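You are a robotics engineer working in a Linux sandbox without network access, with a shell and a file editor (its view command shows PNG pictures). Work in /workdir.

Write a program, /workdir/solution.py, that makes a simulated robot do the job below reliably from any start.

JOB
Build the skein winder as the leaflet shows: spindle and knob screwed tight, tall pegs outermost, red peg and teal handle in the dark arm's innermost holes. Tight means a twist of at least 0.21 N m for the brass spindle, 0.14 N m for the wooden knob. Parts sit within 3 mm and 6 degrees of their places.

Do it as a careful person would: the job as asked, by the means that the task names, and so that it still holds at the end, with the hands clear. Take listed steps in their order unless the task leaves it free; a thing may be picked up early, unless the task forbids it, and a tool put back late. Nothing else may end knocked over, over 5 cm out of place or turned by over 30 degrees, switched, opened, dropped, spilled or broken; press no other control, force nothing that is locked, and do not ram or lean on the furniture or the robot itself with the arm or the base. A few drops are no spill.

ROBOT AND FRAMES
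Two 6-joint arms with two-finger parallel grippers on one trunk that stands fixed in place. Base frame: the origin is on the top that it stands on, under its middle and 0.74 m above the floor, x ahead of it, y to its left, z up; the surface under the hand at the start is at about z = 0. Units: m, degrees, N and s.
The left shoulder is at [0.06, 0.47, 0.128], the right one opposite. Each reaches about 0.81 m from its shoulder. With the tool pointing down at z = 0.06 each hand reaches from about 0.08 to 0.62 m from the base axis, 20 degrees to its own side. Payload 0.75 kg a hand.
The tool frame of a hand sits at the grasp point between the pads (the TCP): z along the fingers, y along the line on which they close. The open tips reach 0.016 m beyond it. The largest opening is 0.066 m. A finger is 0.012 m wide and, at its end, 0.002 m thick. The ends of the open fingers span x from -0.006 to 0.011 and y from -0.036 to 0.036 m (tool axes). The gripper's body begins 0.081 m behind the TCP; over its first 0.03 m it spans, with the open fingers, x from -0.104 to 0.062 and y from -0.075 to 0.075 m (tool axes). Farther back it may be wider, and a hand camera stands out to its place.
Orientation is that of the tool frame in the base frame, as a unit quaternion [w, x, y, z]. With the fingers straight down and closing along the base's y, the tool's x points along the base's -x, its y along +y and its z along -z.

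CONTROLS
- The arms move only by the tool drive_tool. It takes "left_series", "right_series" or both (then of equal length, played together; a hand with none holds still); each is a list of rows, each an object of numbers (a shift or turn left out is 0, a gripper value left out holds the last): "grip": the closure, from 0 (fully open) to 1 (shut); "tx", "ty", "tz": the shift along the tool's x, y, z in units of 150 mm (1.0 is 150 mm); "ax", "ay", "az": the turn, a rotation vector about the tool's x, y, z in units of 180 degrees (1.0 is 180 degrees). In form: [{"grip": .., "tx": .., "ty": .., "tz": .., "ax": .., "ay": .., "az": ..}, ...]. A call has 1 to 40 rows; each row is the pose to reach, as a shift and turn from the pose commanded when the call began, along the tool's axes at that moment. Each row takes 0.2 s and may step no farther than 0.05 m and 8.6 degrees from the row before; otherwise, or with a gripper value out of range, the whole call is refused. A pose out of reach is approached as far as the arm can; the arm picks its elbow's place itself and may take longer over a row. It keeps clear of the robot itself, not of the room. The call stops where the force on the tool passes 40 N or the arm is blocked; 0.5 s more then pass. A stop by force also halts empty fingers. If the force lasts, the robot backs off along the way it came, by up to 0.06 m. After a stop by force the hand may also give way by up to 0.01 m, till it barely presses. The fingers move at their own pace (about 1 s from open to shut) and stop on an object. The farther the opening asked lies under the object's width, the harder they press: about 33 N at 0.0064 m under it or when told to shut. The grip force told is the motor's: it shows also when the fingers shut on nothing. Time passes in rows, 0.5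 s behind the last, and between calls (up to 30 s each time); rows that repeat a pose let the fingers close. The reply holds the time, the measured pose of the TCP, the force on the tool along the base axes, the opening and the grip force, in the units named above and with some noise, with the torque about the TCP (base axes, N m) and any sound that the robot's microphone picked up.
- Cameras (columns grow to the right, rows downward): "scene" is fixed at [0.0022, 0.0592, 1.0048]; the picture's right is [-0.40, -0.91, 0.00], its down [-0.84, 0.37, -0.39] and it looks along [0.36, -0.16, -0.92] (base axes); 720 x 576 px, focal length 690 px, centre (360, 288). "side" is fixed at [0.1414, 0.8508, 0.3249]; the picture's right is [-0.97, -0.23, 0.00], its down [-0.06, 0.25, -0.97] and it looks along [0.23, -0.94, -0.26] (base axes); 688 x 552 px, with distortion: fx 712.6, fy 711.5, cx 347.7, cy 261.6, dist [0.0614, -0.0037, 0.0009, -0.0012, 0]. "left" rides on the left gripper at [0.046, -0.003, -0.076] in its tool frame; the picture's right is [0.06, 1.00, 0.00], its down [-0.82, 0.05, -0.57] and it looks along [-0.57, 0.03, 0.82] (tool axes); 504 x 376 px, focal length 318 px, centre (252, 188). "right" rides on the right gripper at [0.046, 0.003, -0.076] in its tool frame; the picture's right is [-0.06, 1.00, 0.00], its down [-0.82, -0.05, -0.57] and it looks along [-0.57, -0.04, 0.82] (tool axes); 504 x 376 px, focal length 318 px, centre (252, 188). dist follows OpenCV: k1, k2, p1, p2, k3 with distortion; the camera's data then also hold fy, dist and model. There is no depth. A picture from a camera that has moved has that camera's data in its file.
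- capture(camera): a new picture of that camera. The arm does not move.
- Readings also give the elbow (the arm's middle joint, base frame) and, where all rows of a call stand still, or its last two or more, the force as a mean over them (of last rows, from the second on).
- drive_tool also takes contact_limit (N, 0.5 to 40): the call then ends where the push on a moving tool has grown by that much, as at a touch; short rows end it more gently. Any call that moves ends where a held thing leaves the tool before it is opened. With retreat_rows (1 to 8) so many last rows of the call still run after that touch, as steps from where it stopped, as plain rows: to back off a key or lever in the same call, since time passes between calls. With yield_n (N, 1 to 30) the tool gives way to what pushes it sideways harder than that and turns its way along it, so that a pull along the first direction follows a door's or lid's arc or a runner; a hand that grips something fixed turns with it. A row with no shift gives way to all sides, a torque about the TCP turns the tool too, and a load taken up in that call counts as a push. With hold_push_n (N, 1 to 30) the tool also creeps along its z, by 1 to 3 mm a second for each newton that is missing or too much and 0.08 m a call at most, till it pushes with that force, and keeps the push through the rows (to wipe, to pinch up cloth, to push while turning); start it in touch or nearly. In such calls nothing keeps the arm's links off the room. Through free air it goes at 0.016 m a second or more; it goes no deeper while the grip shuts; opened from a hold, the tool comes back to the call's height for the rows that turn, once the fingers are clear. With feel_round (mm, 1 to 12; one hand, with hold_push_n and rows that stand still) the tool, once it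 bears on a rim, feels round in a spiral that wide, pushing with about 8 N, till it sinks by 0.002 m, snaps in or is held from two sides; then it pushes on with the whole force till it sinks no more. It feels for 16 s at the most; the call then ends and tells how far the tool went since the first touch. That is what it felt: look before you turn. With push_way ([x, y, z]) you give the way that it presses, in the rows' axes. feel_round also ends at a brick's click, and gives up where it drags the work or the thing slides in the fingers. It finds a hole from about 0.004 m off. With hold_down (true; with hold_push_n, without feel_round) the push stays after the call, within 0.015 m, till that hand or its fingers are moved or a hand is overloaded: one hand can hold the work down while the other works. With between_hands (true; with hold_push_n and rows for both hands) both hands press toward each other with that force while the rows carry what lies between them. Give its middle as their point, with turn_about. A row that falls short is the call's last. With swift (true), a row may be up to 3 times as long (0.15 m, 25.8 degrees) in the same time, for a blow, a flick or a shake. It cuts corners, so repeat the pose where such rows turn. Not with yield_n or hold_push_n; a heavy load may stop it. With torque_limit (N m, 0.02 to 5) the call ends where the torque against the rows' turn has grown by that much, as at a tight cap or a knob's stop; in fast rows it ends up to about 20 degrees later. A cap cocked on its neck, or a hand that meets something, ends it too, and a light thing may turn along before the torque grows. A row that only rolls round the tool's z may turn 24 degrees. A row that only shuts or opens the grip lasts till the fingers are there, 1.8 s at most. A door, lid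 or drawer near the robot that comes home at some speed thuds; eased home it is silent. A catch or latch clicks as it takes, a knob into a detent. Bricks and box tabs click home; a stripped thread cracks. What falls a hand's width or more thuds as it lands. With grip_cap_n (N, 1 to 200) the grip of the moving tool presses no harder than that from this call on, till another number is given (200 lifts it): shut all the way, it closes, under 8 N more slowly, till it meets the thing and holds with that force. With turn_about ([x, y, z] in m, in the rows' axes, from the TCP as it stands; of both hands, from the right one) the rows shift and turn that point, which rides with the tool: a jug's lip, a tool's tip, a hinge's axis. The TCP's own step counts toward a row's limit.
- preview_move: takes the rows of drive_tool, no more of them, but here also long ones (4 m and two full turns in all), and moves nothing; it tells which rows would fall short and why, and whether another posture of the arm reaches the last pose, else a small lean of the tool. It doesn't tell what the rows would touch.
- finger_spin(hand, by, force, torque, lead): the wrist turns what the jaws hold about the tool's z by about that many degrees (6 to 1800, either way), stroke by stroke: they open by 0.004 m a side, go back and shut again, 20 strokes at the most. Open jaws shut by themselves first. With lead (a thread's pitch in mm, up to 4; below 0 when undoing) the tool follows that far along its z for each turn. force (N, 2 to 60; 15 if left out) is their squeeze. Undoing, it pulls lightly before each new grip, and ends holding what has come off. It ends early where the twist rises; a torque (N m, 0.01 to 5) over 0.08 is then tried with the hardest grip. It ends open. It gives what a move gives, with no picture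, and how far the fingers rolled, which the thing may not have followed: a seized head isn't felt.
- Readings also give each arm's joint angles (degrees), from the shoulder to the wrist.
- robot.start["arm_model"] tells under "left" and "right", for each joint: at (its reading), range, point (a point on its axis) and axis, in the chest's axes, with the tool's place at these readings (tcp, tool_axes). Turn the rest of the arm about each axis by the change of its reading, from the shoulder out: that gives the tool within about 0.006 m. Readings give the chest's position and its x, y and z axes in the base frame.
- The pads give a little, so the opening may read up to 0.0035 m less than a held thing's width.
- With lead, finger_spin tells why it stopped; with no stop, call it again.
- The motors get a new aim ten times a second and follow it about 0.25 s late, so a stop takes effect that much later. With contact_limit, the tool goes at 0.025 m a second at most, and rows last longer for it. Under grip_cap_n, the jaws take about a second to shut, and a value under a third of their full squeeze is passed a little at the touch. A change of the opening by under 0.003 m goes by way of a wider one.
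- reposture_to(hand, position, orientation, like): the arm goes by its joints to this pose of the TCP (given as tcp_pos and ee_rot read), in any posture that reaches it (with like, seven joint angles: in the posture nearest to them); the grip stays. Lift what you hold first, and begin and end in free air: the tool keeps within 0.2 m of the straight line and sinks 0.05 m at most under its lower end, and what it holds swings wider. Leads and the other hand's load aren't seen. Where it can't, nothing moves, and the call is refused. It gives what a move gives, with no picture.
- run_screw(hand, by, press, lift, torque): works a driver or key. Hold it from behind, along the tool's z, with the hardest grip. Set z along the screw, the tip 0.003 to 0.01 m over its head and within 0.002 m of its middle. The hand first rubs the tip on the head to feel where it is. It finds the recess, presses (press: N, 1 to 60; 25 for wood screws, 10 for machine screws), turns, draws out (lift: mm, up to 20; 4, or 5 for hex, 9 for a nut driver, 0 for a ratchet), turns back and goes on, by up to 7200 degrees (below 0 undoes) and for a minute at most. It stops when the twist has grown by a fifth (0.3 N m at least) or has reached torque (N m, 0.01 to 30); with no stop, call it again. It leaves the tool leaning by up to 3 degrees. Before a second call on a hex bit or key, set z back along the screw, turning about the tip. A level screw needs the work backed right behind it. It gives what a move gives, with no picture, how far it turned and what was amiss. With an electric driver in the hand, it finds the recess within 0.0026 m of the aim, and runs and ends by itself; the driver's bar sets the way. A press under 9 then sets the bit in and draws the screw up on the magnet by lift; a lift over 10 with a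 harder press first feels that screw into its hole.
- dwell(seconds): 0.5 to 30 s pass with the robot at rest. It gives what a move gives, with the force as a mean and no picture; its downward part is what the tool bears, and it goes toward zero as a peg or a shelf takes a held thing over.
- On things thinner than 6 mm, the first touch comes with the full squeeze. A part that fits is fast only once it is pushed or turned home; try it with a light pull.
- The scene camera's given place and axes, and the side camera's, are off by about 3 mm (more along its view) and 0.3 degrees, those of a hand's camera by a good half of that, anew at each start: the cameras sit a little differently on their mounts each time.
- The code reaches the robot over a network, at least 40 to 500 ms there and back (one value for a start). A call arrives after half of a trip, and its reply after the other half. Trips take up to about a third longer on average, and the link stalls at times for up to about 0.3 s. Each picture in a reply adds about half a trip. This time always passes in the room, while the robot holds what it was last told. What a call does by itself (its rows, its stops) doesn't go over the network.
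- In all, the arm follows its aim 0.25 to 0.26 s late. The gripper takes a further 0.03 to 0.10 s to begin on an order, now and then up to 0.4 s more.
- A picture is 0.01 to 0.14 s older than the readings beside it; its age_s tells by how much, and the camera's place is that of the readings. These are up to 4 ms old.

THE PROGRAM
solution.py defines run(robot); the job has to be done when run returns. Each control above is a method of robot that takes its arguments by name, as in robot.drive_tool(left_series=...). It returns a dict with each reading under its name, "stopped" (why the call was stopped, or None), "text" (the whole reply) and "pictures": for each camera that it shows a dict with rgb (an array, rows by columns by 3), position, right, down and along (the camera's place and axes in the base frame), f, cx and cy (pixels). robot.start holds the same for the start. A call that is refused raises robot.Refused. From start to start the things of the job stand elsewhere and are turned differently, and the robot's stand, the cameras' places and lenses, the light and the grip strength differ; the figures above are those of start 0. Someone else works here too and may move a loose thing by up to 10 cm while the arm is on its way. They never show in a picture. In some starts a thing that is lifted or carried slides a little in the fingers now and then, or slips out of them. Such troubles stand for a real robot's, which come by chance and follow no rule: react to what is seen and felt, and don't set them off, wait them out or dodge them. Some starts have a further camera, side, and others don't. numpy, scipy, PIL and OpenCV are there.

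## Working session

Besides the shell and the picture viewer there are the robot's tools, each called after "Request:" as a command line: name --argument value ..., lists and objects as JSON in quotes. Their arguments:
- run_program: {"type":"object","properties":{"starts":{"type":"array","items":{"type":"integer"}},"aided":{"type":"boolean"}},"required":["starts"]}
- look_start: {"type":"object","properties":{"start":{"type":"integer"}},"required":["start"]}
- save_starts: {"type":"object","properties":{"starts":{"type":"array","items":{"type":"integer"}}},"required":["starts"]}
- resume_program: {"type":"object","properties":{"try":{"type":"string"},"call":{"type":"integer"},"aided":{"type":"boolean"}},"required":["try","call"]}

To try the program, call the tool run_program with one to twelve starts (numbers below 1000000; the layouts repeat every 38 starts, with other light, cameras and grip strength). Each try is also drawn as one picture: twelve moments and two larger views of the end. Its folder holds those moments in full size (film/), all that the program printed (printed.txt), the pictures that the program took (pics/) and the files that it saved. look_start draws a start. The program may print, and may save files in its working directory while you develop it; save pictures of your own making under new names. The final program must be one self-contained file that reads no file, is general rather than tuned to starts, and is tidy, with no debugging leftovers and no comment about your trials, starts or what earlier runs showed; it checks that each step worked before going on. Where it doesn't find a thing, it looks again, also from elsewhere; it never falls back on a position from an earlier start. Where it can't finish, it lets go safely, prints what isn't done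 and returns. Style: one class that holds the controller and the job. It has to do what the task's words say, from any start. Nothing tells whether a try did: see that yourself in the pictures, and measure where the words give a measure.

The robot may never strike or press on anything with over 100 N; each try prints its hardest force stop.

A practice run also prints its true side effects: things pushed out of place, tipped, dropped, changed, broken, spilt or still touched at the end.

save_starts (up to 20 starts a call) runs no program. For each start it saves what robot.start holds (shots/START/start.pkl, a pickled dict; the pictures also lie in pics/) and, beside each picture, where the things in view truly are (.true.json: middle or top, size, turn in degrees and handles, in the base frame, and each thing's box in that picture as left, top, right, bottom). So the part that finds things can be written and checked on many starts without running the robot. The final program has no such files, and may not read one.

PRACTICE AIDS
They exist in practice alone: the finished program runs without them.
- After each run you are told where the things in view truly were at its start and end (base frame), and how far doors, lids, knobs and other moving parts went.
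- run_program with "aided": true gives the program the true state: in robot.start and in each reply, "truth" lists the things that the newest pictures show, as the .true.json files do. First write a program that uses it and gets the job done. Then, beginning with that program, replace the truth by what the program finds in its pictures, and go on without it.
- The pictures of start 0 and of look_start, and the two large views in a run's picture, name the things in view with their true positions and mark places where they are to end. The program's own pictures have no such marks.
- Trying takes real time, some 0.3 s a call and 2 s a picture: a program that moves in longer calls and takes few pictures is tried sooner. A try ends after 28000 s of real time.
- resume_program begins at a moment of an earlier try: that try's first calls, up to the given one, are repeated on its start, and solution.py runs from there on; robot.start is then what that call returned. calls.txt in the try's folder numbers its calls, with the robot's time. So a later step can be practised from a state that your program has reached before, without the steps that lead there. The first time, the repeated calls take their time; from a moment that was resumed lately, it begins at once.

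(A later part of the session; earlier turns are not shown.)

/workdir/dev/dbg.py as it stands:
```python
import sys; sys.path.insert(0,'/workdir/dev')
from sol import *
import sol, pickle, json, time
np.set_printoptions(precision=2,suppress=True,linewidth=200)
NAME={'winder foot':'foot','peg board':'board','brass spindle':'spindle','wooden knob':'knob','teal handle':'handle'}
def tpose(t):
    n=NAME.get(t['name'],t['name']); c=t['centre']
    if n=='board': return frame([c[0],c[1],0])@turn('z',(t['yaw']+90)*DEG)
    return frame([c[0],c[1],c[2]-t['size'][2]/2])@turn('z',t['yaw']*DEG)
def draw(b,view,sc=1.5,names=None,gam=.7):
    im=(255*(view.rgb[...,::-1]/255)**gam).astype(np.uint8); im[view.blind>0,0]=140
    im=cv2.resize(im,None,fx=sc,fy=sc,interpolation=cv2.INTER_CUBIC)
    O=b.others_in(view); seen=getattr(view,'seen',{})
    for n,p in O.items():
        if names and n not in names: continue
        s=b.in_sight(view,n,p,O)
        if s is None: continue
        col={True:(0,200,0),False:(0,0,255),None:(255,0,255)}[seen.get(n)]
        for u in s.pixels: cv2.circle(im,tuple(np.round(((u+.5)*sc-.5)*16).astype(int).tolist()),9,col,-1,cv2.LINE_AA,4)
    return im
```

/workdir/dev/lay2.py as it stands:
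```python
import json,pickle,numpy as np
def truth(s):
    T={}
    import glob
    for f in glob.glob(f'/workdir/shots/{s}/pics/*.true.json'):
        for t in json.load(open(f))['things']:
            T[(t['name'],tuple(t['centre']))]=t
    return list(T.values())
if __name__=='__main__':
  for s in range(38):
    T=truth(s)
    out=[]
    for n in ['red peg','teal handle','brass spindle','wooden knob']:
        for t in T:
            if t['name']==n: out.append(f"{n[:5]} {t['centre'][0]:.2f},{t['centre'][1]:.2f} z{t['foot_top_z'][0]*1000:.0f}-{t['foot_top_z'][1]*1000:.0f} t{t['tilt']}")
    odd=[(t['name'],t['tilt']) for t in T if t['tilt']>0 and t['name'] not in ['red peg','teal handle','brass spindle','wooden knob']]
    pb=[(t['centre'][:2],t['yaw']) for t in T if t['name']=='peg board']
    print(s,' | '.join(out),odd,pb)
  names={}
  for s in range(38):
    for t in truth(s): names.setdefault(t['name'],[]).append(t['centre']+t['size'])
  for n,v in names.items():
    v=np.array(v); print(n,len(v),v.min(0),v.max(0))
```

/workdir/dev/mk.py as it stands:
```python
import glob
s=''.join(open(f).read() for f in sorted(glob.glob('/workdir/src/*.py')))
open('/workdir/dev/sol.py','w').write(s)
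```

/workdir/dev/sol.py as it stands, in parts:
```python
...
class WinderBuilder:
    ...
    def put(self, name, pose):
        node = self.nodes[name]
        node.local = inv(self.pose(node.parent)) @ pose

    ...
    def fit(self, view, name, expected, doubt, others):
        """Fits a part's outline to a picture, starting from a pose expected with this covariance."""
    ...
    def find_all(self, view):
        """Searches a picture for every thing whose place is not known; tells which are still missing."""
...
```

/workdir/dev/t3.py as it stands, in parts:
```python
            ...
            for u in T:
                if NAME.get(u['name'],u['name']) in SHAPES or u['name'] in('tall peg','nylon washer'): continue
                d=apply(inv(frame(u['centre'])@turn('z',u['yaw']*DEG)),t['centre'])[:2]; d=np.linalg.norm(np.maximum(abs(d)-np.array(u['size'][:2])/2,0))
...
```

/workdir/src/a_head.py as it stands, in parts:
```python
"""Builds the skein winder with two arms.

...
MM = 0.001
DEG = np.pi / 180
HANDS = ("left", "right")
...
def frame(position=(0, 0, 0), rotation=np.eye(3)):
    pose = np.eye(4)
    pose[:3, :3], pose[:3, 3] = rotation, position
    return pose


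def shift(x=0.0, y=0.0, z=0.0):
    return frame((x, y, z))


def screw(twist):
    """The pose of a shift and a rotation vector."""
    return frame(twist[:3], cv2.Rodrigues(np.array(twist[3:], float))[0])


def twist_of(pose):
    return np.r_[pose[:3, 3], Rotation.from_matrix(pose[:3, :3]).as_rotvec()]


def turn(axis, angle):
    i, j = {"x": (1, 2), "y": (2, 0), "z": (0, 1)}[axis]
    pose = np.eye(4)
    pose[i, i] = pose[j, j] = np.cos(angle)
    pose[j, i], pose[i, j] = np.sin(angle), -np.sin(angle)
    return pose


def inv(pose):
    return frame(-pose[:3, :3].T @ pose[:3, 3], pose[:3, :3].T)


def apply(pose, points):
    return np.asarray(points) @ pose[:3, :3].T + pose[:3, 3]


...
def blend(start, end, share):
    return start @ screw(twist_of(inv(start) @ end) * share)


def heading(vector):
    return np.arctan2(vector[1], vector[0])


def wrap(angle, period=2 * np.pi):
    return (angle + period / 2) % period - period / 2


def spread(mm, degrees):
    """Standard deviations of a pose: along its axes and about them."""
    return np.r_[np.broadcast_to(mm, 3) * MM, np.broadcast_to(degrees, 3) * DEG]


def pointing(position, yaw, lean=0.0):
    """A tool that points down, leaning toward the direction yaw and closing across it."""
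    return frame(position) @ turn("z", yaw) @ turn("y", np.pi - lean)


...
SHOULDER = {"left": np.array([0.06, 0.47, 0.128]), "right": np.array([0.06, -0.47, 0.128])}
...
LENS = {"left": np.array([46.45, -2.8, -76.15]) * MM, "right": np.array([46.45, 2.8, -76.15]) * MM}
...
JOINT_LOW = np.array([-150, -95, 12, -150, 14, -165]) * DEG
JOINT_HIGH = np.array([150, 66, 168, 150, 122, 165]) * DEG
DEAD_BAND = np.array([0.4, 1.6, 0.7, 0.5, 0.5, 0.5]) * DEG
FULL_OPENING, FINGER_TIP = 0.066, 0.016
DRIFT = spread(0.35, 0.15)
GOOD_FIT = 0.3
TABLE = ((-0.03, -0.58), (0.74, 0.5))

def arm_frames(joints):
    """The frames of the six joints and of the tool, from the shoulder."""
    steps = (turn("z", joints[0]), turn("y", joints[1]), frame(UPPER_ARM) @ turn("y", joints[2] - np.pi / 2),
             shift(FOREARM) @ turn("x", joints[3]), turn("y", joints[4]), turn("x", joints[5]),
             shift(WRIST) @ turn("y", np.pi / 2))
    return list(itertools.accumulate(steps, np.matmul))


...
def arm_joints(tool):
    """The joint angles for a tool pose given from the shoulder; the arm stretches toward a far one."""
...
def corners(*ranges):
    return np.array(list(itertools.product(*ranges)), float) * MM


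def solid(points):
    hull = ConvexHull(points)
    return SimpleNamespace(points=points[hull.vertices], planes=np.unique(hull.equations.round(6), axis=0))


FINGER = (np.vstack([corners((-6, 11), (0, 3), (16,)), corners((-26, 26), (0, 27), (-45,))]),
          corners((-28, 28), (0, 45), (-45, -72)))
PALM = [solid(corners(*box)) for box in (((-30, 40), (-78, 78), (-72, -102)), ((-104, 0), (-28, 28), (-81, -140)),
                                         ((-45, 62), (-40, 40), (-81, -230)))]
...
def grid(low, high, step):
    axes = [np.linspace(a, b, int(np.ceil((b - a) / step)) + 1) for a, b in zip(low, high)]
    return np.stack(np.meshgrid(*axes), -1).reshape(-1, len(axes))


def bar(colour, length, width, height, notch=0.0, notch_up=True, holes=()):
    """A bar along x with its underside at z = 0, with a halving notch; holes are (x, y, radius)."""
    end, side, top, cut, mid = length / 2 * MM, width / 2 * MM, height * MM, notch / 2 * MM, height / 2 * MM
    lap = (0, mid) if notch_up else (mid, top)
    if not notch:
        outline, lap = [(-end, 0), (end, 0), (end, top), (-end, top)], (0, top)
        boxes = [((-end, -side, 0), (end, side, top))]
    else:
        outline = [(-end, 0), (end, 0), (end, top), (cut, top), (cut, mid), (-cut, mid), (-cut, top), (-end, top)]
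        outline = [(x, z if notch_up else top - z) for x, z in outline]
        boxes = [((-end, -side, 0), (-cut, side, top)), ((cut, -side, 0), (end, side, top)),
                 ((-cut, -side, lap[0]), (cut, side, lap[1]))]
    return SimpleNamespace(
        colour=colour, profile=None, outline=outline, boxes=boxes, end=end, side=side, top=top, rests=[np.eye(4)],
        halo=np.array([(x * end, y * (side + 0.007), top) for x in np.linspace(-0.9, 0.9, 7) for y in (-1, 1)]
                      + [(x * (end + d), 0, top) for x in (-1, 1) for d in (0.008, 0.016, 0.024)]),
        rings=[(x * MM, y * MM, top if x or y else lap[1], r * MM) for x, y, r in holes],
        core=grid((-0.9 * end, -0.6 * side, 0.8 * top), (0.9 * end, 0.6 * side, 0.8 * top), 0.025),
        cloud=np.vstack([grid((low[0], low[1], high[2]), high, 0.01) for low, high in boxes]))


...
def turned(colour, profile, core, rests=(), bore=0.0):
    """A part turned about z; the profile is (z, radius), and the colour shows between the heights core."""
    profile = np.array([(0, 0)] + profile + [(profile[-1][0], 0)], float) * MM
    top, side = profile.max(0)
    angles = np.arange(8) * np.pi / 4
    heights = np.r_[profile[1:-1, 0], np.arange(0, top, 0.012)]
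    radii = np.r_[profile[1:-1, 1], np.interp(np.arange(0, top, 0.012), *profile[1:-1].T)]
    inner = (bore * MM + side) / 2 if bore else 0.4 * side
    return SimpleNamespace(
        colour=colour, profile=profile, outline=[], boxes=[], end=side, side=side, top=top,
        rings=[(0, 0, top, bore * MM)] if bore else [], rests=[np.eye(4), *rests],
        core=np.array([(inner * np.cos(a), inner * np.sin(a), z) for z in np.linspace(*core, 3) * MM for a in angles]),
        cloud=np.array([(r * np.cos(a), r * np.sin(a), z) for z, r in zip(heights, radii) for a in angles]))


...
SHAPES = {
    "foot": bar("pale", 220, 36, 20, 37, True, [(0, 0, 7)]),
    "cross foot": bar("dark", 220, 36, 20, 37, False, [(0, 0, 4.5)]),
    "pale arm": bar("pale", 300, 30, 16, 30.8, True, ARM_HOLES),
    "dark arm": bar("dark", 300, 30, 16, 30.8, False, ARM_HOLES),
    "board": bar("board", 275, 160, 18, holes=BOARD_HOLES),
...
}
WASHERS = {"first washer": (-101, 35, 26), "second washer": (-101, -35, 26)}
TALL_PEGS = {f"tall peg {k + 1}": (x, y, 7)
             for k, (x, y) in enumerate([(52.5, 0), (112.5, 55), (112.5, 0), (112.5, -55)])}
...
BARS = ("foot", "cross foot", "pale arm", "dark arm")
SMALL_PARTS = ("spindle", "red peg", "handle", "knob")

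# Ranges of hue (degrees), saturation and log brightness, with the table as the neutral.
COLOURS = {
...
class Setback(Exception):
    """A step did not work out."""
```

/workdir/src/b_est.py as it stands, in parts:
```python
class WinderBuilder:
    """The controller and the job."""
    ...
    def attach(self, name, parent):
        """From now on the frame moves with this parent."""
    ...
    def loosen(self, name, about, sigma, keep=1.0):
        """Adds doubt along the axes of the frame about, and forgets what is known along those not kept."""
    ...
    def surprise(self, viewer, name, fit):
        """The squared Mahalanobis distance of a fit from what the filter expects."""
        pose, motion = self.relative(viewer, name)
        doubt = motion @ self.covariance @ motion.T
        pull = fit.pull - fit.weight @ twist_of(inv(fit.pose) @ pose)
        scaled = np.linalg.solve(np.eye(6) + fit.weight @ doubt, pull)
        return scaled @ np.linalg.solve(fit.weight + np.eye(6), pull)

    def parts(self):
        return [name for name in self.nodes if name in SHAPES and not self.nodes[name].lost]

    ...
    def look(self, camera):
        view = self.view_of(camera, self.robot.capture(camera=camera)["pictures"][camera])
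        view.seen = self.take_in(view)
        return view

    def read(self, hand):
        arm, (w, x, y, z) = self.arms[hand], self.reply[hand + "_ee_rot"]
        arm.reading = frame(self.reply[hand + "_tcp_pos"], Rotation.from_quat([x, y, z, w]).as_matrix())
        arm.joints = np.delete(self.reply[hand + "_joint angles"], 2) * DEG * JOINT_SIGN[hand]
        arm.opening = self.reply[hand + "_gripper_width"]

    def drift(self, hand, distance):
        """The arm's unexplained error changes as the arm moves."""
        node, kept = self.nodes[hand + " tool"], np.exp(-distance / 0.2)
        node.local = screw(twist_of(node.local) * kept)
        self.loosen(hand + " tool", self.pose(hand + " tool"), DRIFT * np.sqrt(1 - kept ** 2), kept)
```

```bash
cd /workdir/src; cat > d_move.py <<'E'
    # ------------------------------------------------------------ moving

    def tool(self, hand):
        return self.pose(hand + " tool")

    def joints_for(self, hand, tool):
        """The true joint angles at which the tool has this pose."""
        return arm_joints(inv(self.pose(hand + " base")) @ tool @ inv(self.nodes[hand + " tool"].local))

    def digest(self, hand, reply, aim=None):
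        """Takes in a reply; without an aim, the robot has made the measured pose its commanded one."""
        arm, self.reply = self.arms[hand], reply
        before = arm.reading
        for side in HANDS:
            self.read(side)
        moved = twist_of(inv(before) @ arm.reading)
        self.drift(hand, np.linalg.norm(moved[:3]) + 0.1 * np.linalg.norm(moved[3:]))
        if aim is None or reply["stopped"]:
            aim, arm.way = arm.reading, np.zeros(6)
        arm.aim = aim

    def drive(self, hand, aims, step=0.035, rest=0, grip=None, **options):
        """Drives through commanded poses in short rows; tells whether it got through."""
        arm = self.arms[hand]
        rows = []
        for start, end in itertools.pairwise([arm.aim, *aims]):
            way = twist_of(inv(start) @ end)
            count = int(max(np.linalg.norm(way[:3]) / step, np.linalg.norm(way[3:]) / (8 * DEG))) + 1
            rows += [blend(start, end, (k + 1) / count) for k in range(count)]
        rows += rows[-1:] * rest
        while rows:
            twists = [twist_of(inv(arm.aim) @ row) for row in rows[:40]]
            count = next((k for k, twist in enumerate(twists) if np.linalg.norm(twist[3:]) > 2.6), len(twists))
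            series = [dict(zip(("tx", "ty", "tz", "ax", "ay", "az"), (twist / ROW_UNITS).tolist()),
                           **({} if grip is None else {"grip": grip})) for twist in twists[:count]]
            self.digest(hand, self.robot.drive_tool(**{hand + "_series": series}, **options), rows[count - 1])
            if self.reply["stopped"]:
                return False
            rows = rows[count:]
        return True

    def follow(self, hand, path, kick=0.4, gain=1.0, **options):
        """Takes the true tool along a path of joint angles, allowing for the joints' friction."""
        arm = self.arms[hand]
        last = self.joints_for(hand, self.tool(hand))
        aim, aims = arm_joints(inv(frame(SHOULDER[hand])) @ arm.aim), []
        for joints in path:
            change = wrap(joints - last)
            way = np.where(np.abs(change) > 0.07 * DEG, np.sign(change), arm.way)
            aim = aim + gain * change + (way - arm.way) * DEAD_BAND * kick
            arm.way, last = way, joints
            aims.append(frame(SHOULDER[hand]) @ arm_frames(aim)[-1])
        return self.drive(hand, aims, **options)

    def line(self, hand, goal, step=0.02, **options):
        """Moves the tool straight to a pose."""
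        start = self.tool(hand)
        way = twist_of(inv(start) @ goal)
        count = int(max(np.linalg.norm(way[:3]) / step, np.linalg.norm(way[3:]) / (5 * DEG))) + 1
        return self.follow(hand, [self.joints_for(hand, blend(start, goal, (k + 1) / count)) for k in range(count)],
                           **options)

    def settle(self, hand, goal, point=(0, 0, 0), within=0.5 * MM, height=1.5 * MM, tries=10):
        """Corrects the tool until a point that it carries is where it would be at the goal."""
        for attempt in range(tries + 1):
            tool = self.tool(hand)
            miss = apply(goal, point) - apply(tool, point)
            askew = np.linalg.norm(twist_of(inv(tool) @ goal)[3:])
            if np.hypot(*miss[:2]) < within and abs(miss[2]) < height and askew < within / MM * 1.2 * DEG:
                return True
            if attempt < tries:
                self.follow(hand, [self.joints_for(hand, goal)], kick=0.33 * 0.9 ** attempt)
        return False

    def set_fingers(self, hand, opening, **options):
        grip = float(np.clip(1 - opening / FULL_OPENING, 0, 1))
        self.drive(hand, [self.arms[hand].aim], rest=1, grip=grip, **options)

    # ------------------------------------------------------------ keeping clear

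    def obstacles(self, hand, skip=()):
        """Points on everything that this hand and its load must not touch."""
        other = HANDS[hand == "left"]
        skip = {*skip, self.arms[hand].holds}
        return np.vstack([self.fixtures, apply(self.tool(other), np.vstack([piece.points for piece in PALM]))]
                         + [apply(self.pose(name), SHAPES[name].cloud) for name in self.parts() if name not in skip])

    def reach(self, hand, tool):
        """The joint angles for a tool pose, or None if the arm cannot take it with room to spare."""
        joints = self.joints_for(hand, tool)
        if (joints < JOINT_LOW).any() or (joints > JOINT_HIGH).any() or self.elbow_out(hand, joints):
            return None
        return joints

    @staticmethod
    def elbow_out(hand, joints):
        """Whether the upper arm leans out over the side of the table."""
        return np.sin(joints[1]) * np.sin(joints[0]) * np.sign(SHOULDER[hand][1]) > 0.21

    def clearance(self, tool, opening, points, load=None):
        """The room around the hand; the fingers and the load, given as (shape, pose in the tool), need less."""
        local = apply(inv(tool), points)
        local = local[((local - [0, 0, -0.07]) ** 2).sum(1) < 0.26 ** 2]
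        palm = apply(tool, np.vstack([piece.points for piece in PALM]))
        room = [0.06, palm[:, 2].min(), palm[:, 1].min() - TABLE[0][1] + 0.01]
        if len(local):
            room += [distance_to(piece, local) for piece in PALM]
            room += [distance_to(piece, local - [0, side * opening / 2, 0]) + 0.008
                     for side in FINGERS for piece in FINGERS[side]]
        if load:
            shape, place = load
            body = apply(tool @ place, shape.box.points)
            room += [distance_to(shape.box, apply(inv(tool @ place), points)) + 0.008, body[:, 1].min() - TABLE[0][1]]
        return min(room)

    def load_of(self, hand):
        name = self.arms[hand].holds
        return name and (SHAPES[name], self.nodes[name].local)

    def lowest(self, hand, tool):
        """The height of the lowest point of the fingers and their load."""
        load = self.load_of(hand)
        below = [apply(tool @ load[1], load[0].box.points)[:, 2].min()] if load else []
        return min([apply(tool, [0, 0, FINGER_TIP])[2], *below])

    def raised(self, hand, tool, rise):
        """The tool lifted, and drawn in or let out as far as the arm's reach demands."""
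        outward = np.r_[(tool[:3, 3] - SHOULDER[hand])[:2], 0]
        outward /= np.linalg.norm(outward)
        for move in sorted(np.arange(-0.16, 0.17, 0.02), key=abs):
            pose = frame(outward * move + [0, 0, rise]) @ tool
            if self.reach(hand, pose) is not None:
                return pose
        return shift(z=rise) @ tool

    def route(self, hand, goal, rises, swing):
        """Joint angles for going up, across and down; swing pushes the middle of the way outward."""
        start = self.tool(hand)
        tops = [self.raised(hand, pose, rise) for pose, rise in zip((start, goal), rises)]
        legs = [[self.joints_for(hand, blend(low, top, share)) for share in np.linspace(0, 1, int(rise / 0.025) + 2)]
                for low, top, rise in zip((start, goal), tops, rises)]
        first, last = legs[0][-1], legs[1][-1]
        shares = np.linspace(0, 1, int(np.max(np.abs(last - first) * [0.5, 0.5, 0.4, 0.2, 0.2, 0.2]) / 0.025) + 3)
        across = [first + (last - first) * s + swing * np.sin(np.pi * s) * np.array([0, 1, -1.3, 0, 0.3, 0])
                  for s in shares[1:-1]]
        return legs[0][1:] + across + legs[1][::-1]

    def travel(self, hand, goal, opening=None):
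        """Takes the tool to a pose in free air by the lowest way that keeps well clear of everything."""
        arm, points, load = self.arms[hand], self.obstacles(hand), self.load_of(hand)
        base, width = self.pose(hand + " base"), max(arm.opening, opening or 0)
        ends = (self.tool(hand), goal)

        def room_at(tool):
            return min(self.clearance(tool, width, points, load), self.lowest(hand, tool) + 0.008)

        spare, best = [room_at(pose) for pose in ends], None
        floors = [self.lowest(hand, pose) for pose in ends]
        for level, swing in itertools.product(min(floors) + np.arange(0, 0.25, 0.03), (0, 0.25)):
            path = self.route(hand, goal, [max(level - floor, 0) for floor in floors], swing)
            margin = 0.0
            for joints in path:
                tool = base @ arm_frames(joints)[-1]
                need = min(0.035, *(room - 0.003 + 0.25 * np.linalg.norm((tool - pose)[:3, 3])
                                    for room, pose in zip(spare, ends)))
                margin = min(margin, room_at(tool) - need, -0.03 * self.elbow_out(hand, joints))
            if best is None or margin > best[0] + 0.002:
                best = margin, path
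            if margin >= 0:
                break
        grip = None if opening is None else 1 - min(opening / FULL_OPENING, 1)
        if not self.follow(hand, best[1], rest=1, grip=grip):
            raise Setback(f"the {hand} arm was stopped on its way: {self.reply['stopped']}")
        self.settle(hand, goal, within=3 * MM, height=4 * MM, tries=2)

    def park(self, hand):
        goal = pointing(SHOULDER[hand] + [0.2, 0.03, 0.14], 0)
        if np.linalg.norm((self.tool(hand) - goal)[:3, 3]) > 0.03:
            self.travel(hand, goal, None if self.arms[hand].holds else FULL_OPENING)

    def view_from(self, hand, point, distance, swivel=0.0, lean=10 * DEG):
        """Takes a picture of a point from about this distance, with the wrist turned about this way."""
        outward, points, best = heading(point - SHOULDER[hand]), self.obstacles(hand), None
        ray = np.array([-0.36, 0, 0.93])
        for yaw, tilt, more in itertools.product(np.arange(-120, 121, 30) * DEG, np.arange(-15, 61, 15) * DEG,
                                                 (0, 0.05, 0.1, 0.17)):
            cost = abs(yaw - swivel) * 0.5 + abs(tilt - lean) + 6 * more
            tool = pointing(point, outward + yaw, tilt) @ frame(-ray * (distance + more) - LENS[hand])
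            if (best is None or cost < best[0]) and self.reach(hand, tool) is not None:
                room = min(self.clearance(tool, FULL_OPENING, points, self.load_of(hand)), self.lowest(hand, tool))
                if room > 0.035:
                    best = cost, tool
        if best is None:
            return None
        self.travel(hand, best[1], None if self.arms[hand].holds else FULL_OPENING)
        return self.look(hand)

E
python3 - <<'E'
s=open('a_head.py').read()
s=s.replace('GOOD_FIT = 0.3\n','ROW_UNITS = np.repeat([0.15, np.pi], 3)\nGOOD_FIT = 0.3\n')
s=s.replace('''FINGER = (np.vstack''','''def distance_to(piece, points):
    """A lower bound on the distance of the nearest of the points from a convex solid."""
    return (points @ piece.planes[:, :3].T + piece.planes[:, 3]).max(1).min()


def column(x, y, radius, height):
    return np.array([(x + radius * np.cos(a), y + radius * np.sin(a), z)
                     for a in np.arange(0, 2 * np.pi, 0.025 / max(radius, 0.025)) for z in np.arange(height, 0, -0.03)])


FINGER = (np.vstack''')
s=s.replace('''        rings=[(x * MM, y * MM, top if x''','''        box=solid(corners((-length / 2, length / 2), (-width / 2, width / 2), (0, height))),
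        rings=[(x * MM, y * MM, top if x''')
s=s.replace('''        rings=[(0, 0, top, bore * MM)] if bore''','''        box=solid(corners((-side, side), (-side, side), (0, top)) / MM),
        rings=[(0, 0, top, bore * MM)] if bore''')
open('a_head.py','w').write(s)
E
cat > ../dev/t6.py <<'E'
from dbg import *
from lay2 import truth
def layout(st):
    P={}; k=0; w=0
    for t in truth(st):
        n=NAME.get(t['name'],t['name']).replace('skein winder ','')
        if n in BARS: P[n]=tpose(t)
        if n in SMALL_PARTS: P[n]=frame([*t['centre'][:2],0])
        if n=='tall peg': k+=1; P[f'tall peg {k}']=frame([*t['centre'][:2],.007])
        if n=='nylon washer': w+=1; P[['first washer','second washer'][w-1]]=frame([*t['centre'][:2],.026])
    a=np.mean([P[n][:3,3] for n in WASHERS],0); b=np.mean([P[n][:3,3] for n in TALL_PEGS],0); yaw=heading(b-a)
    P['board']=frame([*a[:2],0])@turn('z',yaw)@shift(.101)
    P['leaflet']=shift(.52,-.02)@SHAPES['leaflet'].rests[0]
    return P
def sd(pts,half): # distance of 2d points from a centred box
    return np.linalg.norm(np.maximum(abs(pts)-half,0),axis=-1).min(-1)
if __name__=='__main__':
  for st in range(38):
    P=layout(st); C={n:apply(p,SHAPES[n].cloud) for n,p in P.items()}; C['mast']=column(0,0,.04,.3)
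    sites=grid((.15,-.14),(.42,.14),.01); dr=np.linalg.norm(sites-SHOULDER['right'][:2],axis=1); dl=np.linalg.norm(sites-SHOULDER['left'][:2],axis=1)
    ok=(dr<.54)&(dl<.62); sites=sites[ok]; dr=dr[ok]; dl=dl[ok]; best=None
    for yaw in np.arange(0,180,10)*DEG:
        R=turn('z',yaw)[:2,:2]; cl={}
        for n,c in C.items():
            if n=='foot': continue
            c=c[::2] if len(c)>100 else c
            q=(c[None,:,:2]-sites[:,None])@R
            d=sd(q,[.11,.018])
            if n!='cross foot': d=np.minimum(d,sd(q,[.018,.11]))
            if n in('red peg','handle','knob','leaflet','mast') or 'tall' in n or 'washer' in n:
                q=q[:,c[:,2]<.16]; d=np.minimum(d,np.minimum(sd(q,[.15,.015]),sd(q,[.015,.15]))-.008)
            cl[n]=d
        m=np.min(list(cl.values()),0); sc=np.minimum(m,.025)-.05*np.maximum(dr-.48,0)-.1*np.maximum(dl-.56,0); k=sc.argmax()
        if best is None or sc[k]>best[0]: best=(sc[k],sites[k],yaw/DEG,m[k],dr[k],dl[k],min(cl,key=lambda n:cl[n][k]))
    print(st,best[1],f'{best[2]:.0f} clear {best[3]/MM:.0f} dr {best[4]:.2f} dl {best[5]:.2f}',best[6],end=' | ' if st%2==0 else '\n')
E
cd ../dev; python3 mk.py; python3 t6.py
```

```text
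0 [ 0.15 -0.04] 120 clear 17 dr 0.44 dl 0.52 spindle | 1 [ 0.2  -0.01] 20 clear 25 dr 0.48 dl 0.50 board
2 [ 0.15 -0.03] 30 clear 26 dr 0.45 dl 0.51 first washer | 3 [ 0.35 -0.05] 10 clear 7 dr 0.51 dl 0.60 handle
4 [ 0.27 -0.04] 10 clear 28 dr 0.48 dl 0.55 red peg | 5 [ 0.29 -0.05] 40 clear 25 dr 0.48 dl 0.57 cross foot
6 [ 0.19 -0.07] 0 clear 26 dr 0.42 dl 0.56 mast | 7 [ 0.23 -0.06] 30 clear 25 dr 0.44 dl 0.56 cross foot
8 [ 0.25 -0.02] 80 clear 25 dr 0.48 dl 0.53 cross foot | 9 [ 0.17 -0.  ] 30 clear 28 dr 0.48 dl 0.49 mast
10 [ 0.2  -0.06] 30 clear 25 dr 0.43 dl 0.55 handle | 11 [ 0.22 -0.04] 0 clear 31 dr 0.46 dl 0.54 mast
12 [ 0.19 -0.07] 0 clear 26 dr 0.42 dl 0.56 mast | 13 [ 0.29 -0.02] 50 clear 25 dr 0.50 dl 0.55 knob
14 [ 0.22 -0.06] 40 clear 29 dr 0.44 dl 0.56 handle | 15 [ 0.19 -0.07] 0 clear 26 dr 0.42 dl 0.56 mast
16 [0.15 0.03] 70 clear 20 dr 0.51 dl 0.45 handle | 17 [ 0.15 -0.06] 20 clear 27 dr 0.42 dl 0.54 handle
18 [ 0.27 -0.04] 20 clear 28 dr 0.48 dl 0.55 knob | 19 [0.18 0.04] 160 clear 28 dr 0.53 dl 0.44 handle
20 [ 0.25 -0.03] 40 clear 28 dr 0.48 dl 0.54 red peg | 21 [ 0.22 -0.03] 0 clear 27 dr 0.46 dl 0.53 mast
22 [ 0.15 -0.04] 20 clear 28 dr 0.44 dl 0.52 knob | 23 [ 0.24 -0.03] 0 clear 25 dr 0.47 dl 0.53 red peg
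24 [ 0.3  -0.03] 10 clear 28 dr 0.50 dl 0.56 board | 25 [ 0.15 -0.03] 30 clear 33 dr 0.45 dl 0.51 handle
26 [ 0.15 -0.04] 20 clear 29 dr 0.44 dl 0.52 mast | 27 [ 0.15 -0.05] 20 clear 29 dr 0.43 dl 0.53 red peg
28 [ 0.27 -0.04] 40 clear 26 dr 0.48 dl 0.55 tall peg 1 | 29 [ 0.16 -0.01] 30 clear 25 dr 0.47 dl 0.49 cross foot
30 [ 0.22 -0.02] 10 clear 30 dr 0.47 dl 0.52 knob | 31 [ 0.19 -0.07] 0 clear 26 dr 0.42 dl 0.56 mast
32 [ 0.15 -0.  ] 140 clear 26 dr 0.47 dl 0.48 handle | 33 [ 0.15 -0.08] 100 clear 26 dr 0.40 dl 0.56 first washer
34 [ 0.23 -0.02] 0 clear 27 dr 0.48 dl 0.52 first washer | 35 [ 0.22 -0.  ] 60 clear 27 dr 0.49 dl 0.50 handle
36 [ 0.31 -0.05] 30 clear 24 dr 0.49 dl 0.58 board | 37 [0.15 0.04] 70 clear 28 dr 0.52 dl 0.44 red peg
```

```bash
cd /workdir/src; cat > e_skill.py <<'E'
    # ------------------------------------------------------------ picking and placing

    def stance(self, hand, tool, opening, points, rise, load=None):
        """The cost of working at a tool pose and of rising from it, or None if that cannot be done."""
        joints = self.reach(hand, tool) if tool[2, 2] < -0.45 else None
        if joints is None or self.reach(hand, shift(z=rise) @ tool) is None:
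            return None
        room = min(self.clearance(shift(z=up) @ tool, opening, points, load if up else None) for up in (0, rise))
        if room < 0.006:
            return None
        return (3 * max(0, 1 - room / 0.035) ** 2 + 0.25 * abs(joints[5]) + 0.2 * abs(joints[3])
                + 2 * max(0, 0.6 - joints[4]) + 2 * max(0, 0.7 - joints[2]) + 0.5 * (1 + tool[2, 2]))

    def best_spin(self, hand, name, pose, hold, points, opening, carried):
        """Of the turns that leave a part looking the same, the one that suits the arm best, with its cost."""
        options = []
        for spin in np.arange(0, 360, 180 if name in BARS else 15) * DEG:
            tool = pose @ turn("z", spin) @ hold
            if abs(tool[2, 1]) < 0.1:
                cost = self.stance(hand, tool, opening, points, 0.04, (SHAPES[name], inv(hold)) if carried else None)
                options += [] if cost is None else [(cost, spin)]
        return min(options, default=(np.inf, 0))

    def plan_pick(self, name, target, skip=()):
        """The hand and the grasp, in the part's frame, that suit both picking it up and putting it there."""
        best, width = (np.inf, None, None), 2 * SHAPES[name].side
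        for hand in HANDS:
            here, there = self.obstacles(hand, [name]), self.obstacles(hand, [name, *skip])
            for cost, hold in holds_on(name):
                pick, spin = self.best_spin(hand, name, self.pose(name), hold, here, width + PICK_GAP, False)
                if cost + pick < best[0]:
                    cost += pick + self.best_spin(hand, name, target, hold, there, width + RELEASE_GAP, True)[0]
                    best = min(best, (cost, hand, turn("z", spin) @ hold), key=lambda item: item[0])
        return best[1:]

    def pick(self, hand, name, grasp):
        width = 2 * SHAPES[name].side
        self.park(HANDS[hand == "left"])
        back = self.pose(name) @ grasp @ shift(z=-0.055)
        self.travel(hand, back if self.reach(hand, back) is not None else shift(z=0.04) @ self.pose(name) @ grasp,
                    FULL_OPENING)
        if not self.look(hand).seen.get(name):
            raise Setback(f"the {name} is not where it was")
        self.set_fingers(hand, width + PICK_GAP)
        for away, within in ((0.028, 1.5), (0.008, 1.0), (0, 0.6)):
            goal = self.pose(name) @ grasp @ shift(z=-away)
            self.line(hand, goal)
            self.settle(hand, goal, within=within * MM, height=1.2 * MM + away / 4, tries=5)
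        self.set_fingers(hand, 0)
        self.take_hold(hand, name, grasp)
        self.line(hand, shift(z=0.035) @ self.tool(hand), step=0.01, rest=1)
        if abs(self.arms[hand].opening - width + 0.001) > 0.004:
            raise Setback(f"the {name} is not in the hand")

    def take_hold(self, hand, name, grasp):
        """The shut fingers have centred the part and squared it to themselves."""
        self.arms[hand].holds = name
        self.attach(name, hand + " tool")
        node = self.nodes[name]
        across = node.local[:3, :3] @ grasp[:3, 1]
        node.local = screw(np.r_[0, 0, 0, np.cross(across, [0, 1, 0])]) @ node.local
        node.local = shift(y=-apply(node.local, grasp[:3, 3])[1]) @ node.local
        self.loosen(name, self.tool(hand), spread((0.4, 0.15, 0.5), (0.4, 0.6, 0.3)), keep=(1, 0, 1, 0, 1, 0))

    def goal_for(self, name, parent, place, lift=0.0):
        """The tool pose that puts the held part so far above its place."""
        return self.pose(parent) @ place @ shift(z=lift) @ inv(self.nodes[name].local)

    def offset_of(self, name, parent, place):
        return inv(self.pose(parent) @ place) @ self.pose(name)

    def carry(self, hand, name, parent, place, depth, skip=()):
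        """Brings the held part over its place and tells that place, turned as suits the arm."""
        cost, spin = self.best_spin(hand, name, self.pose(parent) @ place, inv(self.nodes[name].local),
                                    self.obstacles(hand, skip), 2 * SHAPES[name].side + RELEASE_GAP, True)
        if np.isinf(cost):
            raise Setback(f"there is no room for the {name}")
        place = place @ turn("z", spin)
        self.travel(hand, self.goal_for(name, parent, place, depth + 0.02))
        return place

    def line_up(self, hand, name, parent, place, depth):
        tip = self.nodes[name].local[:3, 3]
        for lift, within in ((0.011, 1.0), (0.007, 0.6), (0.003, 0.4)):
            goal = self.goal_for(name, parent, place, depth + lift)
            self.line(hand, goal)
            done = self.settle(hand, goal, tip, within * MM, height=lift / 2, tries=4 if lift > 0.005 else 10)
        return done

    def let_go(self, hand, name, parent):
        self.set_fingers(hand, 2 * SHAPES[name].side + RELEASE_GAP)
        self.arms[hand].holds = None
        self.attach(name, parent)

    def withdraw(self, hand, distance=0.045):
        self.line(hand, self.raised(hand, self.tool(hand), distance), step=0.01, rest=1)

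E
cat > f_job.py <<'E'
    # ------------------------------------------------------------ the job

    def start_job(self):
        self.fixtures = np.vstack([column(0, 0, 0.025, 0.5), column(0, 0, 0.045, 0.05)]
                                  + [column(*SHOULDER[hand][:2], 0.095, 0.06) for hand in HANDS])

    def survey(self):
        for hand in HANDS:
            self.park(hand)
        return self.find_all(self.look("scene"))

    def calibrate(self):
        """Looks at the parts in several postures, which reveals the errors of the arms and their cameras."""
        for hand, names in (("left", ("pale arm", "cross foot", "foot", "cross foot", "pale arm")),
                            ("right", ("board", "foot", "board", "foot", "board"))):
            views = ((0.3, 0, 10), (0.22, 80, 0), (0.2, 0, 35), (0.2, -80, 15), (0.17, 0, 0))
            for name, (distance, swivel, lean) in zip(names, views):
                self.view_from(hand, self.pose(name)[:3, 3], distance, swivel * DEG, lean * DEG)
            self.park(hand)

    def choose_site(self):
        """Where to build: clear of other things and within easy reach of both arms."""
        sites = grid((0.17, -0.14), (0.42, 0.14), 0.01)
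        left, right = (np.linalg.norm(sites - SHOULDER[hand][:2], axis=1) for hand in HANDS)
        strain = 0.05 * np.maximum(right - 0.47, 0) + 0.1 * np.maximum(left - 0.55, 0)
        sites, strain = (values[(right < 0.54) & (left < 0.62)] for values in (sites, strain))
        clouds = {name: apply(self.pose(name), SHAPES[name].cloud) for name in self.parts() if name != "foot"}
        clouds["fixtures"] = self.fixtures
        best = (-np.inf,)
        for yaw in np.arange(0, 180, 10) * DEG:
            rooms = {}
            for name, cloud in clouds.items():
                cloud = cloud[cloud[:, 2] < 0.16]
                cloud = cloud[np.unique(np.round(cloud[:, :2] / 0.008) @ [1, 1000], return_index=True)[1]]
                local = np.abs((cloud[:, :2] - sites[:, None]) @ turn("z", yaw)[:2, :2])
                boxes = [(0.11, 0.018)] + [(0.018, 0.11)] * (name != "cross foot")
                if name not in (*BARS, "board", "spindle"):
                    boxes = [(0.158, 0.023), (0.023, 0.158)]
                rooms[name] = np.min([np.linalg.norm(np.maximum(local - box, 0), axis=2).min(1) for box in boxes], 0)
            merit = sum(-np.maximum(0.03 - room, 0) ** 2 / 0.03 for room in rooms.values()) - strain
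            k = merit.argmax()
            best = max(best, (merit[k], shift(*sites[k]) @ turn("z", yaw)), key=lambda item: item[0])
        return best[1]


def run(robot):
    WinderBuilder(robot).build()
E
python3 - <<'E'
s=open('a_head.py').read()
s=s.replace('''# Ranges of hue''','''PICK_GAP, RELEASE_GAP = 0.016, 0.009
GRIP_HEIGHT = {"spindle": 26, "knob": 7, "red peg": 42, "handle": 50, **dict.fromkeys(TALL_PEGS, 93),
               **dict.fromkeys(WASHERS, 1.5)}


def holds_on(name):
    """The ways to hold a part, as (cost, tool pose in the part's frame)."""
    shape, holds = SHAPES[name], []
    if name in BARS:
        for along, lean in itertools.product((0.042, -0.042), np.array([0, 15, 30, 45, -15]) * DEG):
            height = 0.003 + FINGER_TIP * np.cos(lean) + 0.008 * abs(np.sin(lean))
            holds.append((abs(lean - 0.2) + 0.3 * (along > 0), pointing((along, 0, height), 0, lean)))
        return holds
    for lean in np.array([0, 12, 24, 36, 48, 60, -12, -24, -36, -48]) * DEG:
        if lean == 0 or name not in WASHERS:
            depth = 0.012 if name in WASHERS or name == "knob" else 0.007 if abs(lean) < 0.7 else 0.01
            cost = abs(lean) + 2 * (lean != 0 and name in ("spindle", "knob"))
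            holds.append((cost, pointing((0, 0, GRIP_HEIGHT[name] * MM), 0, lean) @ shift(z=-depth)))
    return holds


# Ranges of hue''')
open('a_head.py','w').write(s)
E
cat > ../dev/harness.py <<'E'
from dbg import *
import os, traceback
class Proxy:
    def __init__(s,r,n=0): s._r=r; s.start=r.start; s.Refused=r.Refused; s.n=n; s.truth={}; s.f=open('calls.log','w'); s.last=None
    def __getattr__(s,k):
        def f(**kw):
            s.n+=1; r=getattr(s._r,k)(**kw); s.last=r
            for t in (r.get('truth') or []): s.truth.setdefault(t['name'],[]).append(t)
            a={x:(len(v) if x.endswith('series') else v) for x,v in kw.items()}
            s.f.write(f"{s.n} {k} {a} :: {r.get('text','')[:1500] if k!='capture' else ''}\n"); s.f.flush()
            return r
        return f
class Dev(WinderBuilder):
    def log(s,*a):
        with open('log.txt','a') as f: print(s.robot.n,*a,file=f)
    def noted(s,view,name,fit):
        if not hasattr(view,'fits'): view.fits={}
        if fit is not None and name in s.nodes and not s.nodes[name].lost: fit.sur=s.surprise(view.camera,name,fit)
        view.fits[name]=fit
    def look(s,camera):
        before={n:s.pose(n) for n in s.parts()}; t0=s.pose(camera if camera=='scene' else camera+' tool')
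        v=super().look(camera); d=(s.pose(camera if camera=='scene' else camera+' tool')-t0)[:3,3]/MM
        s.log('LOOK',camera,d.round(1),' '.join(f"{n[:2]+n[-1]}{'' if v.seen.get(n) else '!' if v.seen.get(n) is False else '?'}:{f.score:.2f}/{getattr(f,'sur',0):.0f}" for n,f in getattr(v,'fits',{}).items() if f))
        cv2.imwrite(f'o_{s.robot.n:04d}_{camera}.jpg',draw(s,v,1 if camera=='scene' else 1.5))
        return v
    def settle(s,hand,goal,point=(0,0,0),within=.5*MM,height=1.5*MM,tries=10):
        n=s.robot.n; r=super().settle(hand,goal,point,within,height,tries); t=s.tool(hand)
        if within<2*MM: s.log(' settle',hand[0],s.robot.n-n,r,((apply(t,point)-apply(goal,point))/MM).round(1),(twist_of(inv(goal)@t)[3:]/DEG).round(1))
        return r
    def drive(s,hand,aims,**k):
        r=super().drive(hand,aims,**k)
        if not r: s.log('STOP',s.reply['stopped'])
        return r
    def save(s,tag):
        d={k:v for k,v in s.__dict__.items() if k!='robot'}; d['reply']={k:v for k,v in s.reply.items() if k!='pictures'}
        pickle.dump((s.robot.n,d),open(f'state_{tag}.pkl','wb')); s.log('SAVED',tag)
    @classmethod
    def load(c,robot,f):
        n,d=pickle.load(open(f,'rb')); s=c.__new__(c); s.__dict__.update(d); s.robot=Proxy(robot,n); return s
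    def state(s,hand,tag=''):
        r=s.reply; n=s.arms[hand].holds
        s.log(tag,'F',r[hand+'_ft_force'],'T',r[hand+'_ft_torque'],'w',r[hand+'_gripper_width'],r[hand+'_finger_force'],'lag',((s.arms[hand].aim-s.arms[hand].reading)[:3,3]/MM).round(1),r['stopped'] or '')
    def off(s,name,parent,place,tag=''):
        t=twist_of(s.offset_of(name,parent,place)); s.log(tag,name,'off',(t[:3]/MM).round(1),(t[3:]/DEG).round(1)); return t
E
cat > /workdir/solution.py <<'E'
import sys; sys.path.insert(0,'/workdir/dev')
from harness import *
def run(robot):
    b=Dev(Proxy(robot))
    b.log('missing',b.survey()); b.calibrate(); b.save('cal')
    site=b.choose_site(); b.log('site',site[:3,3],heading(site[:3,0])/DEG)
    hand,g=b.plan_pick('foot',site); b.log(hand,g[:3,3],g[:3,2])
    b.pick(hand,'foot',g); b.state(hand,'picked'); b.look(hand)
    place=b.carry(hand,'foot',None,site,0); b.look(hand)
    b.line_up(hand,'foot',None,place,0); b.line(hand,b.goal_for('foot',None,place,-.003)); b.state(hand); b.off('foot',None,place)
    b.let_go(hand,'foot',None); b.put('foot',place); b.loosen('foot',place,spread((1.5,1.5,.05),(.02,.02,1)),0); b.withdraw(hand); b.look(hand)
    place=turn('z',np.pi/2)
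    hand,g=b.plan_pick('cross foot',b.pose('foot')@place); b.log(hand,g[:3,3],g[:3,2])
    b.pick(hand,'cross foot',g); b.state(hand,'picked'); b.look(hand)
    place=b.carry(hand,'cross foot','foot',place,.02); b.look(hand); b.place=place; b.hand=hand
    b.line_up(hand,'cross foot','foot',place,.02); b.look(hand); b.off('cross foot','foot',place); b.save('cross')
    for z in (.018,.014,.01,.005,0,-.005):
        b.line(hand,b.goal_for('cross foot','foot',place,z),gain=.8); b.state(hand); b.off('cross foot','foot',place)
    b.let_go(hand,'cross foot','foot'); b.withdraw(hand); b.look(hand); b.off('cross foot','foot',place); b.save('base')
E
cd ../dev; python3 mk.py
```

```text
(no output)
```

Request:
run_program --starts '[4]' --aided true

```text
start 4: the program ran to its end; ended at 197 s after 109 calls; force stops 0; side effects: none; picture: runs/010_start4/film.png
truly, at the start (base frame, m): winder foot middle [0.356, 0.017, 0.01], turned 179.0 degrees; cross foot middle [0.373, 0.125, 0.01], turned -21.0 degrees; nylon washer middle [0.227, -0.241, 0.028], turned -95.0 degrees; nylon washer middle [0.221, -0.311, 0.028], turned -95.0 degrees; pale arm middle [0.331, 0.236, 0.008], turned -4.0 degrees; dark arm middle [0.433, 0.331, 0.008], turned 2.0 degrees; tall peg middle [0.441, -0.238, 0.057], turned -95.0 degrees; tall peg middle [0.436, -0.293, 0.057], turned -95.0 degrees; tall peg middle [0.432, -0.348, 0.057], turned -95.0 degrees; tall peg middle [0.377, -0.288, 0.057], turned -95.0 degrees; red peg middle [0.459, -0.055, 0.024], turned 87.0 degrees; teal handle middle [0.22, -0.125, 0.034], turned 71.0 degrees; brass spindle middle [0.229, 0.117, 0.034], turned -81.0 degrees; wooden knob middle [0.441, -0.142, 0.01], turned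 117.0 degrees; peg board middle [0.324, -0.284, 0.013], turned -95.0 degrees; skein winder leaflet middle [0.639, -0.033, 0.133], turned -93.0 degrees
truly, at the end (base frame, m): winder foot middle [0.227, -0.034, 0.01], turned 40.0 degrees; cross foot middle [0.227, -0.035, 0.01], turned -50.0 degrees; nylon washer middle [0.227, -0.241, 0.028], turned -95.0 degrees; nylon washer middle [0.221, -0.311, 0.028], turned -95.0 degrees; pale arm middle [0.331, 0.236, 0.008], turned -4.0 degrees; dark arm middle [0.433, 0.331, 0.008], turned 2.0 degrees; tall peg middle [0.441, -0.238, 0.057], turned -95.0 degrees; tall peg middle [0.436, -0.293, 0.057], turned -95.0 degrees; tall peg middle [0.432, -0.348, 0.057], turned -95.0 degrees; tall peg middle [0.377, -0.288, 0.057], turned -95.0 degrees; red peg middle [0.459, -0.055, 0.024], turned 87.0 degrees; teal handle middle [0.22, -0.125, 0.034], turned 71.0 degrees; brass spindle middle [0.229, 0.117, 0.034], turned -81.0 degrees; wooden knob middle [0.441, -0.142, 0.01], turned 117.0 degrees; peg board middle [0.324, -0.284, 0.013], turned -95.0 degrees; skein winder leaflet middle [0.639, -0.033, 0.133], turned -93.0 degrees
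```

```bash
cd /workdir/runs/010_start4; cut -c1-190 log.txt; grep -E '^(104|105) ' calls.log | cut -c1-900; ls *.jpg | tr '\n' ' '
```

```text
3 LOOK scene [0. 0. 0.] 
3 missing []
6 LOOK left [ 7.6 -4.  -3.6] pam:0.94/3 crt:0.93/2 dam:0.89/1 fot:0.89/2 let:0.85/13 spe:0.78/2 reg:0.87/9 bod?:0.95/2
9 LOOK left [-1.4  2.   4. ] pam:0.98/3 dam:0.94/2 crt:0.92/1 fot:0.96/3 let?:0.35/5
11 LOOK left [ 1.1 -0.3  1.1] fot:0.79/2 bod:0.93/5 crt:0.84/5 let:0.79/36 reg:0.84/2 ta2:0.93/1 ta3:0.84/0 ta4:0.93/0 knb:0.91/5 ta1:0.87/1
13 LOOK left [-0.6 -0.5  0.9] crt:0.91/3 fot:0.83/1 pam:0.47/6 bod:0.91/5 spe:0.69/10 fir:0.82/1 hae:0.95/1 ser:0.75/1
15 LOOK left [0.6 0.5 0.8] pam:0.91/2 crt:0.90/1 fot:0.88/5 dam?:0.91/2 let:0.68/4
19 LOOK right [-2.3  5.5  2.4] bod:0.82/4 let:0.68/8 fir:0.85/0 ta2:0.79/2 ta1:0.57/2 ta3:0.85/0 reg:0.78/9 knb:0.95/3 hae:0.78/1 fot:0.93/7 crt?:0.99/1
23 LOOK right [-1.  -1.3  0.5] fot:0.85/3 pam:0.91/2 crt:0.89/1 spe:0.63/2 dam:0.90/2
27 LOOK right [-1.4 -1.1 -2.2] bod:0.85/3 ta1:0.70/2 let:0.88/1 ta2:0.77/1 fir:0.95/0 ta3:0.88/0 knb:0.92/5 reg:0.75/4 fot?:0.81/0
31 LOOK right [-0.3 -0.3  0.6] fot:0.92/4 let:0.93/1 crt:0.92/7 reg:0.77/4 knb:0.92/3 bod?:0.96/1 ta2:0.97/1
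34 LOOK right [-0.3 -0.1  0.1] bod:0.71/1 ta1:0.67/2 ta4:0.84/2 ta2:0.81/5 ta3:0.45/4 let?:0.65/1
35 SAVED cal
35 site [ 0.23 -0.03  0.  ] 40.0
35 left [-0.04  0.    0.02] [ 0.  0. -1.]
39 LOOK left [-0.2 -0.1  0.1] fot:0.89/3 crt:0.89/5 reg:0.85/2 let:0.65/3
42  settle l 1 True [-0.9 -0.  -1.3] [ 0.1 -0.3  0.1]
46  settle l 3 True [ 0.4 -0.4 -0.2] [ 0.  -0.1  0. ]
49  settle l 2 True [ 0.2  0.5 -0.8] [-0.2  0.1 -0.1]
51 picked F [0.8, -1.9, -5.4] T [-0.19, -0.04, 0.02] w 0.0354 33.4 lag [ 2.8 -3.6 14.5] 
52 LOOK left [0.5 0.2 0.1] fot:0.82/2 crt?:0.82/1
55 LOOK left [ 0.2  0.3 -1.6] fot:0.62/1
57  settle l 1 True [-0.2  0.5 -0.8] [-0.1  0.   0.3]
61  settle l 3 True [ 0.5 -0.2 -0.2] [-0.1  0.  -0.2]
65  settle l 3 True [ 0.3 -0.  -0.8] [ 0.2  0.1 -0. ]
66  F [2.1, -4.9, 10.2] T [0.43, 0.13, 0.0] w 0.0354 32.8 lag [ -1.5   2.  -10.1] 
66  foot off [ 0.1  1.  -0.4] [ 0.4 -0.1  0. ]
69 LOOK left [-0.4  0.5  0.4] fot:0.87/2 hae?:0.94/1
69 left [-0.04  0.    0.02] [ 0.  0. -1.]
71 LOOK left [ 0.4  0.2 -0. ] crt:0.98/0 pam:0.89/1 let:0.68/3 fot?:0.51/2
73  settle l 0 True [0.1 0.5 0.6] [-0.1 -0.2  0.2]
74  settle l 0 True [ 0.5 -0.3  0.7] [-0.1 -0.  -0.1]
80  settle l 5 False [0.9 0.1 1.3] [ 0.1 -0.1  0.1]
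82 picked F [1.1, 0.4, -5.2] T [-0.17, -0.03, -0.01] w 0.0355 33.2 lag [ 3.3 -3.   9.7] 
83 LOOK left [0.5 0.2 0.1] crt:0.97/1 pam:0.95/1
85 LOOK left [ 0.5  0.4 -0.2] crt:0.96/0 fot?:0.61/7 bod?:0.67/2
87  settle l 1 True [ 0.1  0.  -0.9] [-0.2  0.  -0.3]
88  settle l 0 True [ 0.2  0.3 -0.4] [ 0.3 -0.1 -0.1]
99  settle l 10 False [-1.4 -0.7  1.2] [ 0.3 -0.1 -0. ]
100 LOOK left [0.6 0.2 0. ] crt:0.95/0 fot?:0.29/3
100  cross foot off [-0.  -0.9 24.2] [-0.3 -0.1  0. ]
100 SAVED cross
101  F [-1.1, 1.0, 1.5] T [0.2, 0.18, 0.04] w 0.0355 33.0 lag [ 0.4 -0.6 -4.8] 
101  cross foot off [ 0.8 -0.7 21.8] [ 0.  -0.2 -0.3]
102  F [0.2, -1.6, 1.3] T [0.21, 0.05, 0.0] w 0.0355 33.5 lag [ 0.8  1.2 -7.3] 
102  cross foot off [ 1.9  0.1 18.3] [-0.2 -0.3  0.4]
103  F [0.2, -2.1, 1.3] T [0.21, 0.19, 0.05] w 0.0355 32.3 lag [ 0.2  1.  -6.1] 
103  cross foot off [ 0.5  0.5 10.4] [-0.2  0.   0.1]
104  F [-0.5, 0.2, 2.7] T [0.1, 0.08, 0.01] w 0.0355 32.9 lag [-1.3  0.7 -5.2] 
104  cross foot off [0.3 0.2 5.3] [ 0.1 -0.1  0.1]
105  F [-1.6, 3.3, 1.8] T [0.06, -0.06, 0.05] w 0.0355 33.6 lag [-1.6 -0.2 -5.3] 
105  cross foot off [-1.2 -0.4  0.8] [ 0.1  0.4 -0.1]
106  F [-0.1, 1.2, 13.4] T [0.25, 0.36, 0.03] w 0.0355 32.6 lag [ 0.3  0.6 -9.3] 
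106  cross foot off [-0.3 -1.   0.3] [-0.  -0.1 -0.3]
109 LOOK left [0.3 0.  0.4] crt:0.82/11 fot:0.88/1 bod?:0.68/6
109  cross foot off [-0.  -1.   0.5] [-0.2 -0.1 -0. ]
109 SAVED base
104 drive_tool {'left_series': 1} :: t: 191.1
105 drive_tool {'left_series': 1} :: t: 191.9
o_0003_scene.jpg o_0006_left.jpg o_0009_left.jpg o_0011_left.jpg o_0013_left.jpg o_0015_left.jpg o_0019_right.jpg o_0023_right.jpg o_0027_right.jpg o_0031_right.jpg o_0034_right.jpg o_0039_left.jpg o_0052_left.jpg o_0055_left.jpg o_0069_left.jpg o_0071_left.jpg o_0083_left.jpg o_0085_left.jpg o_0100_left.jpg o_0109_left.jpg 
```

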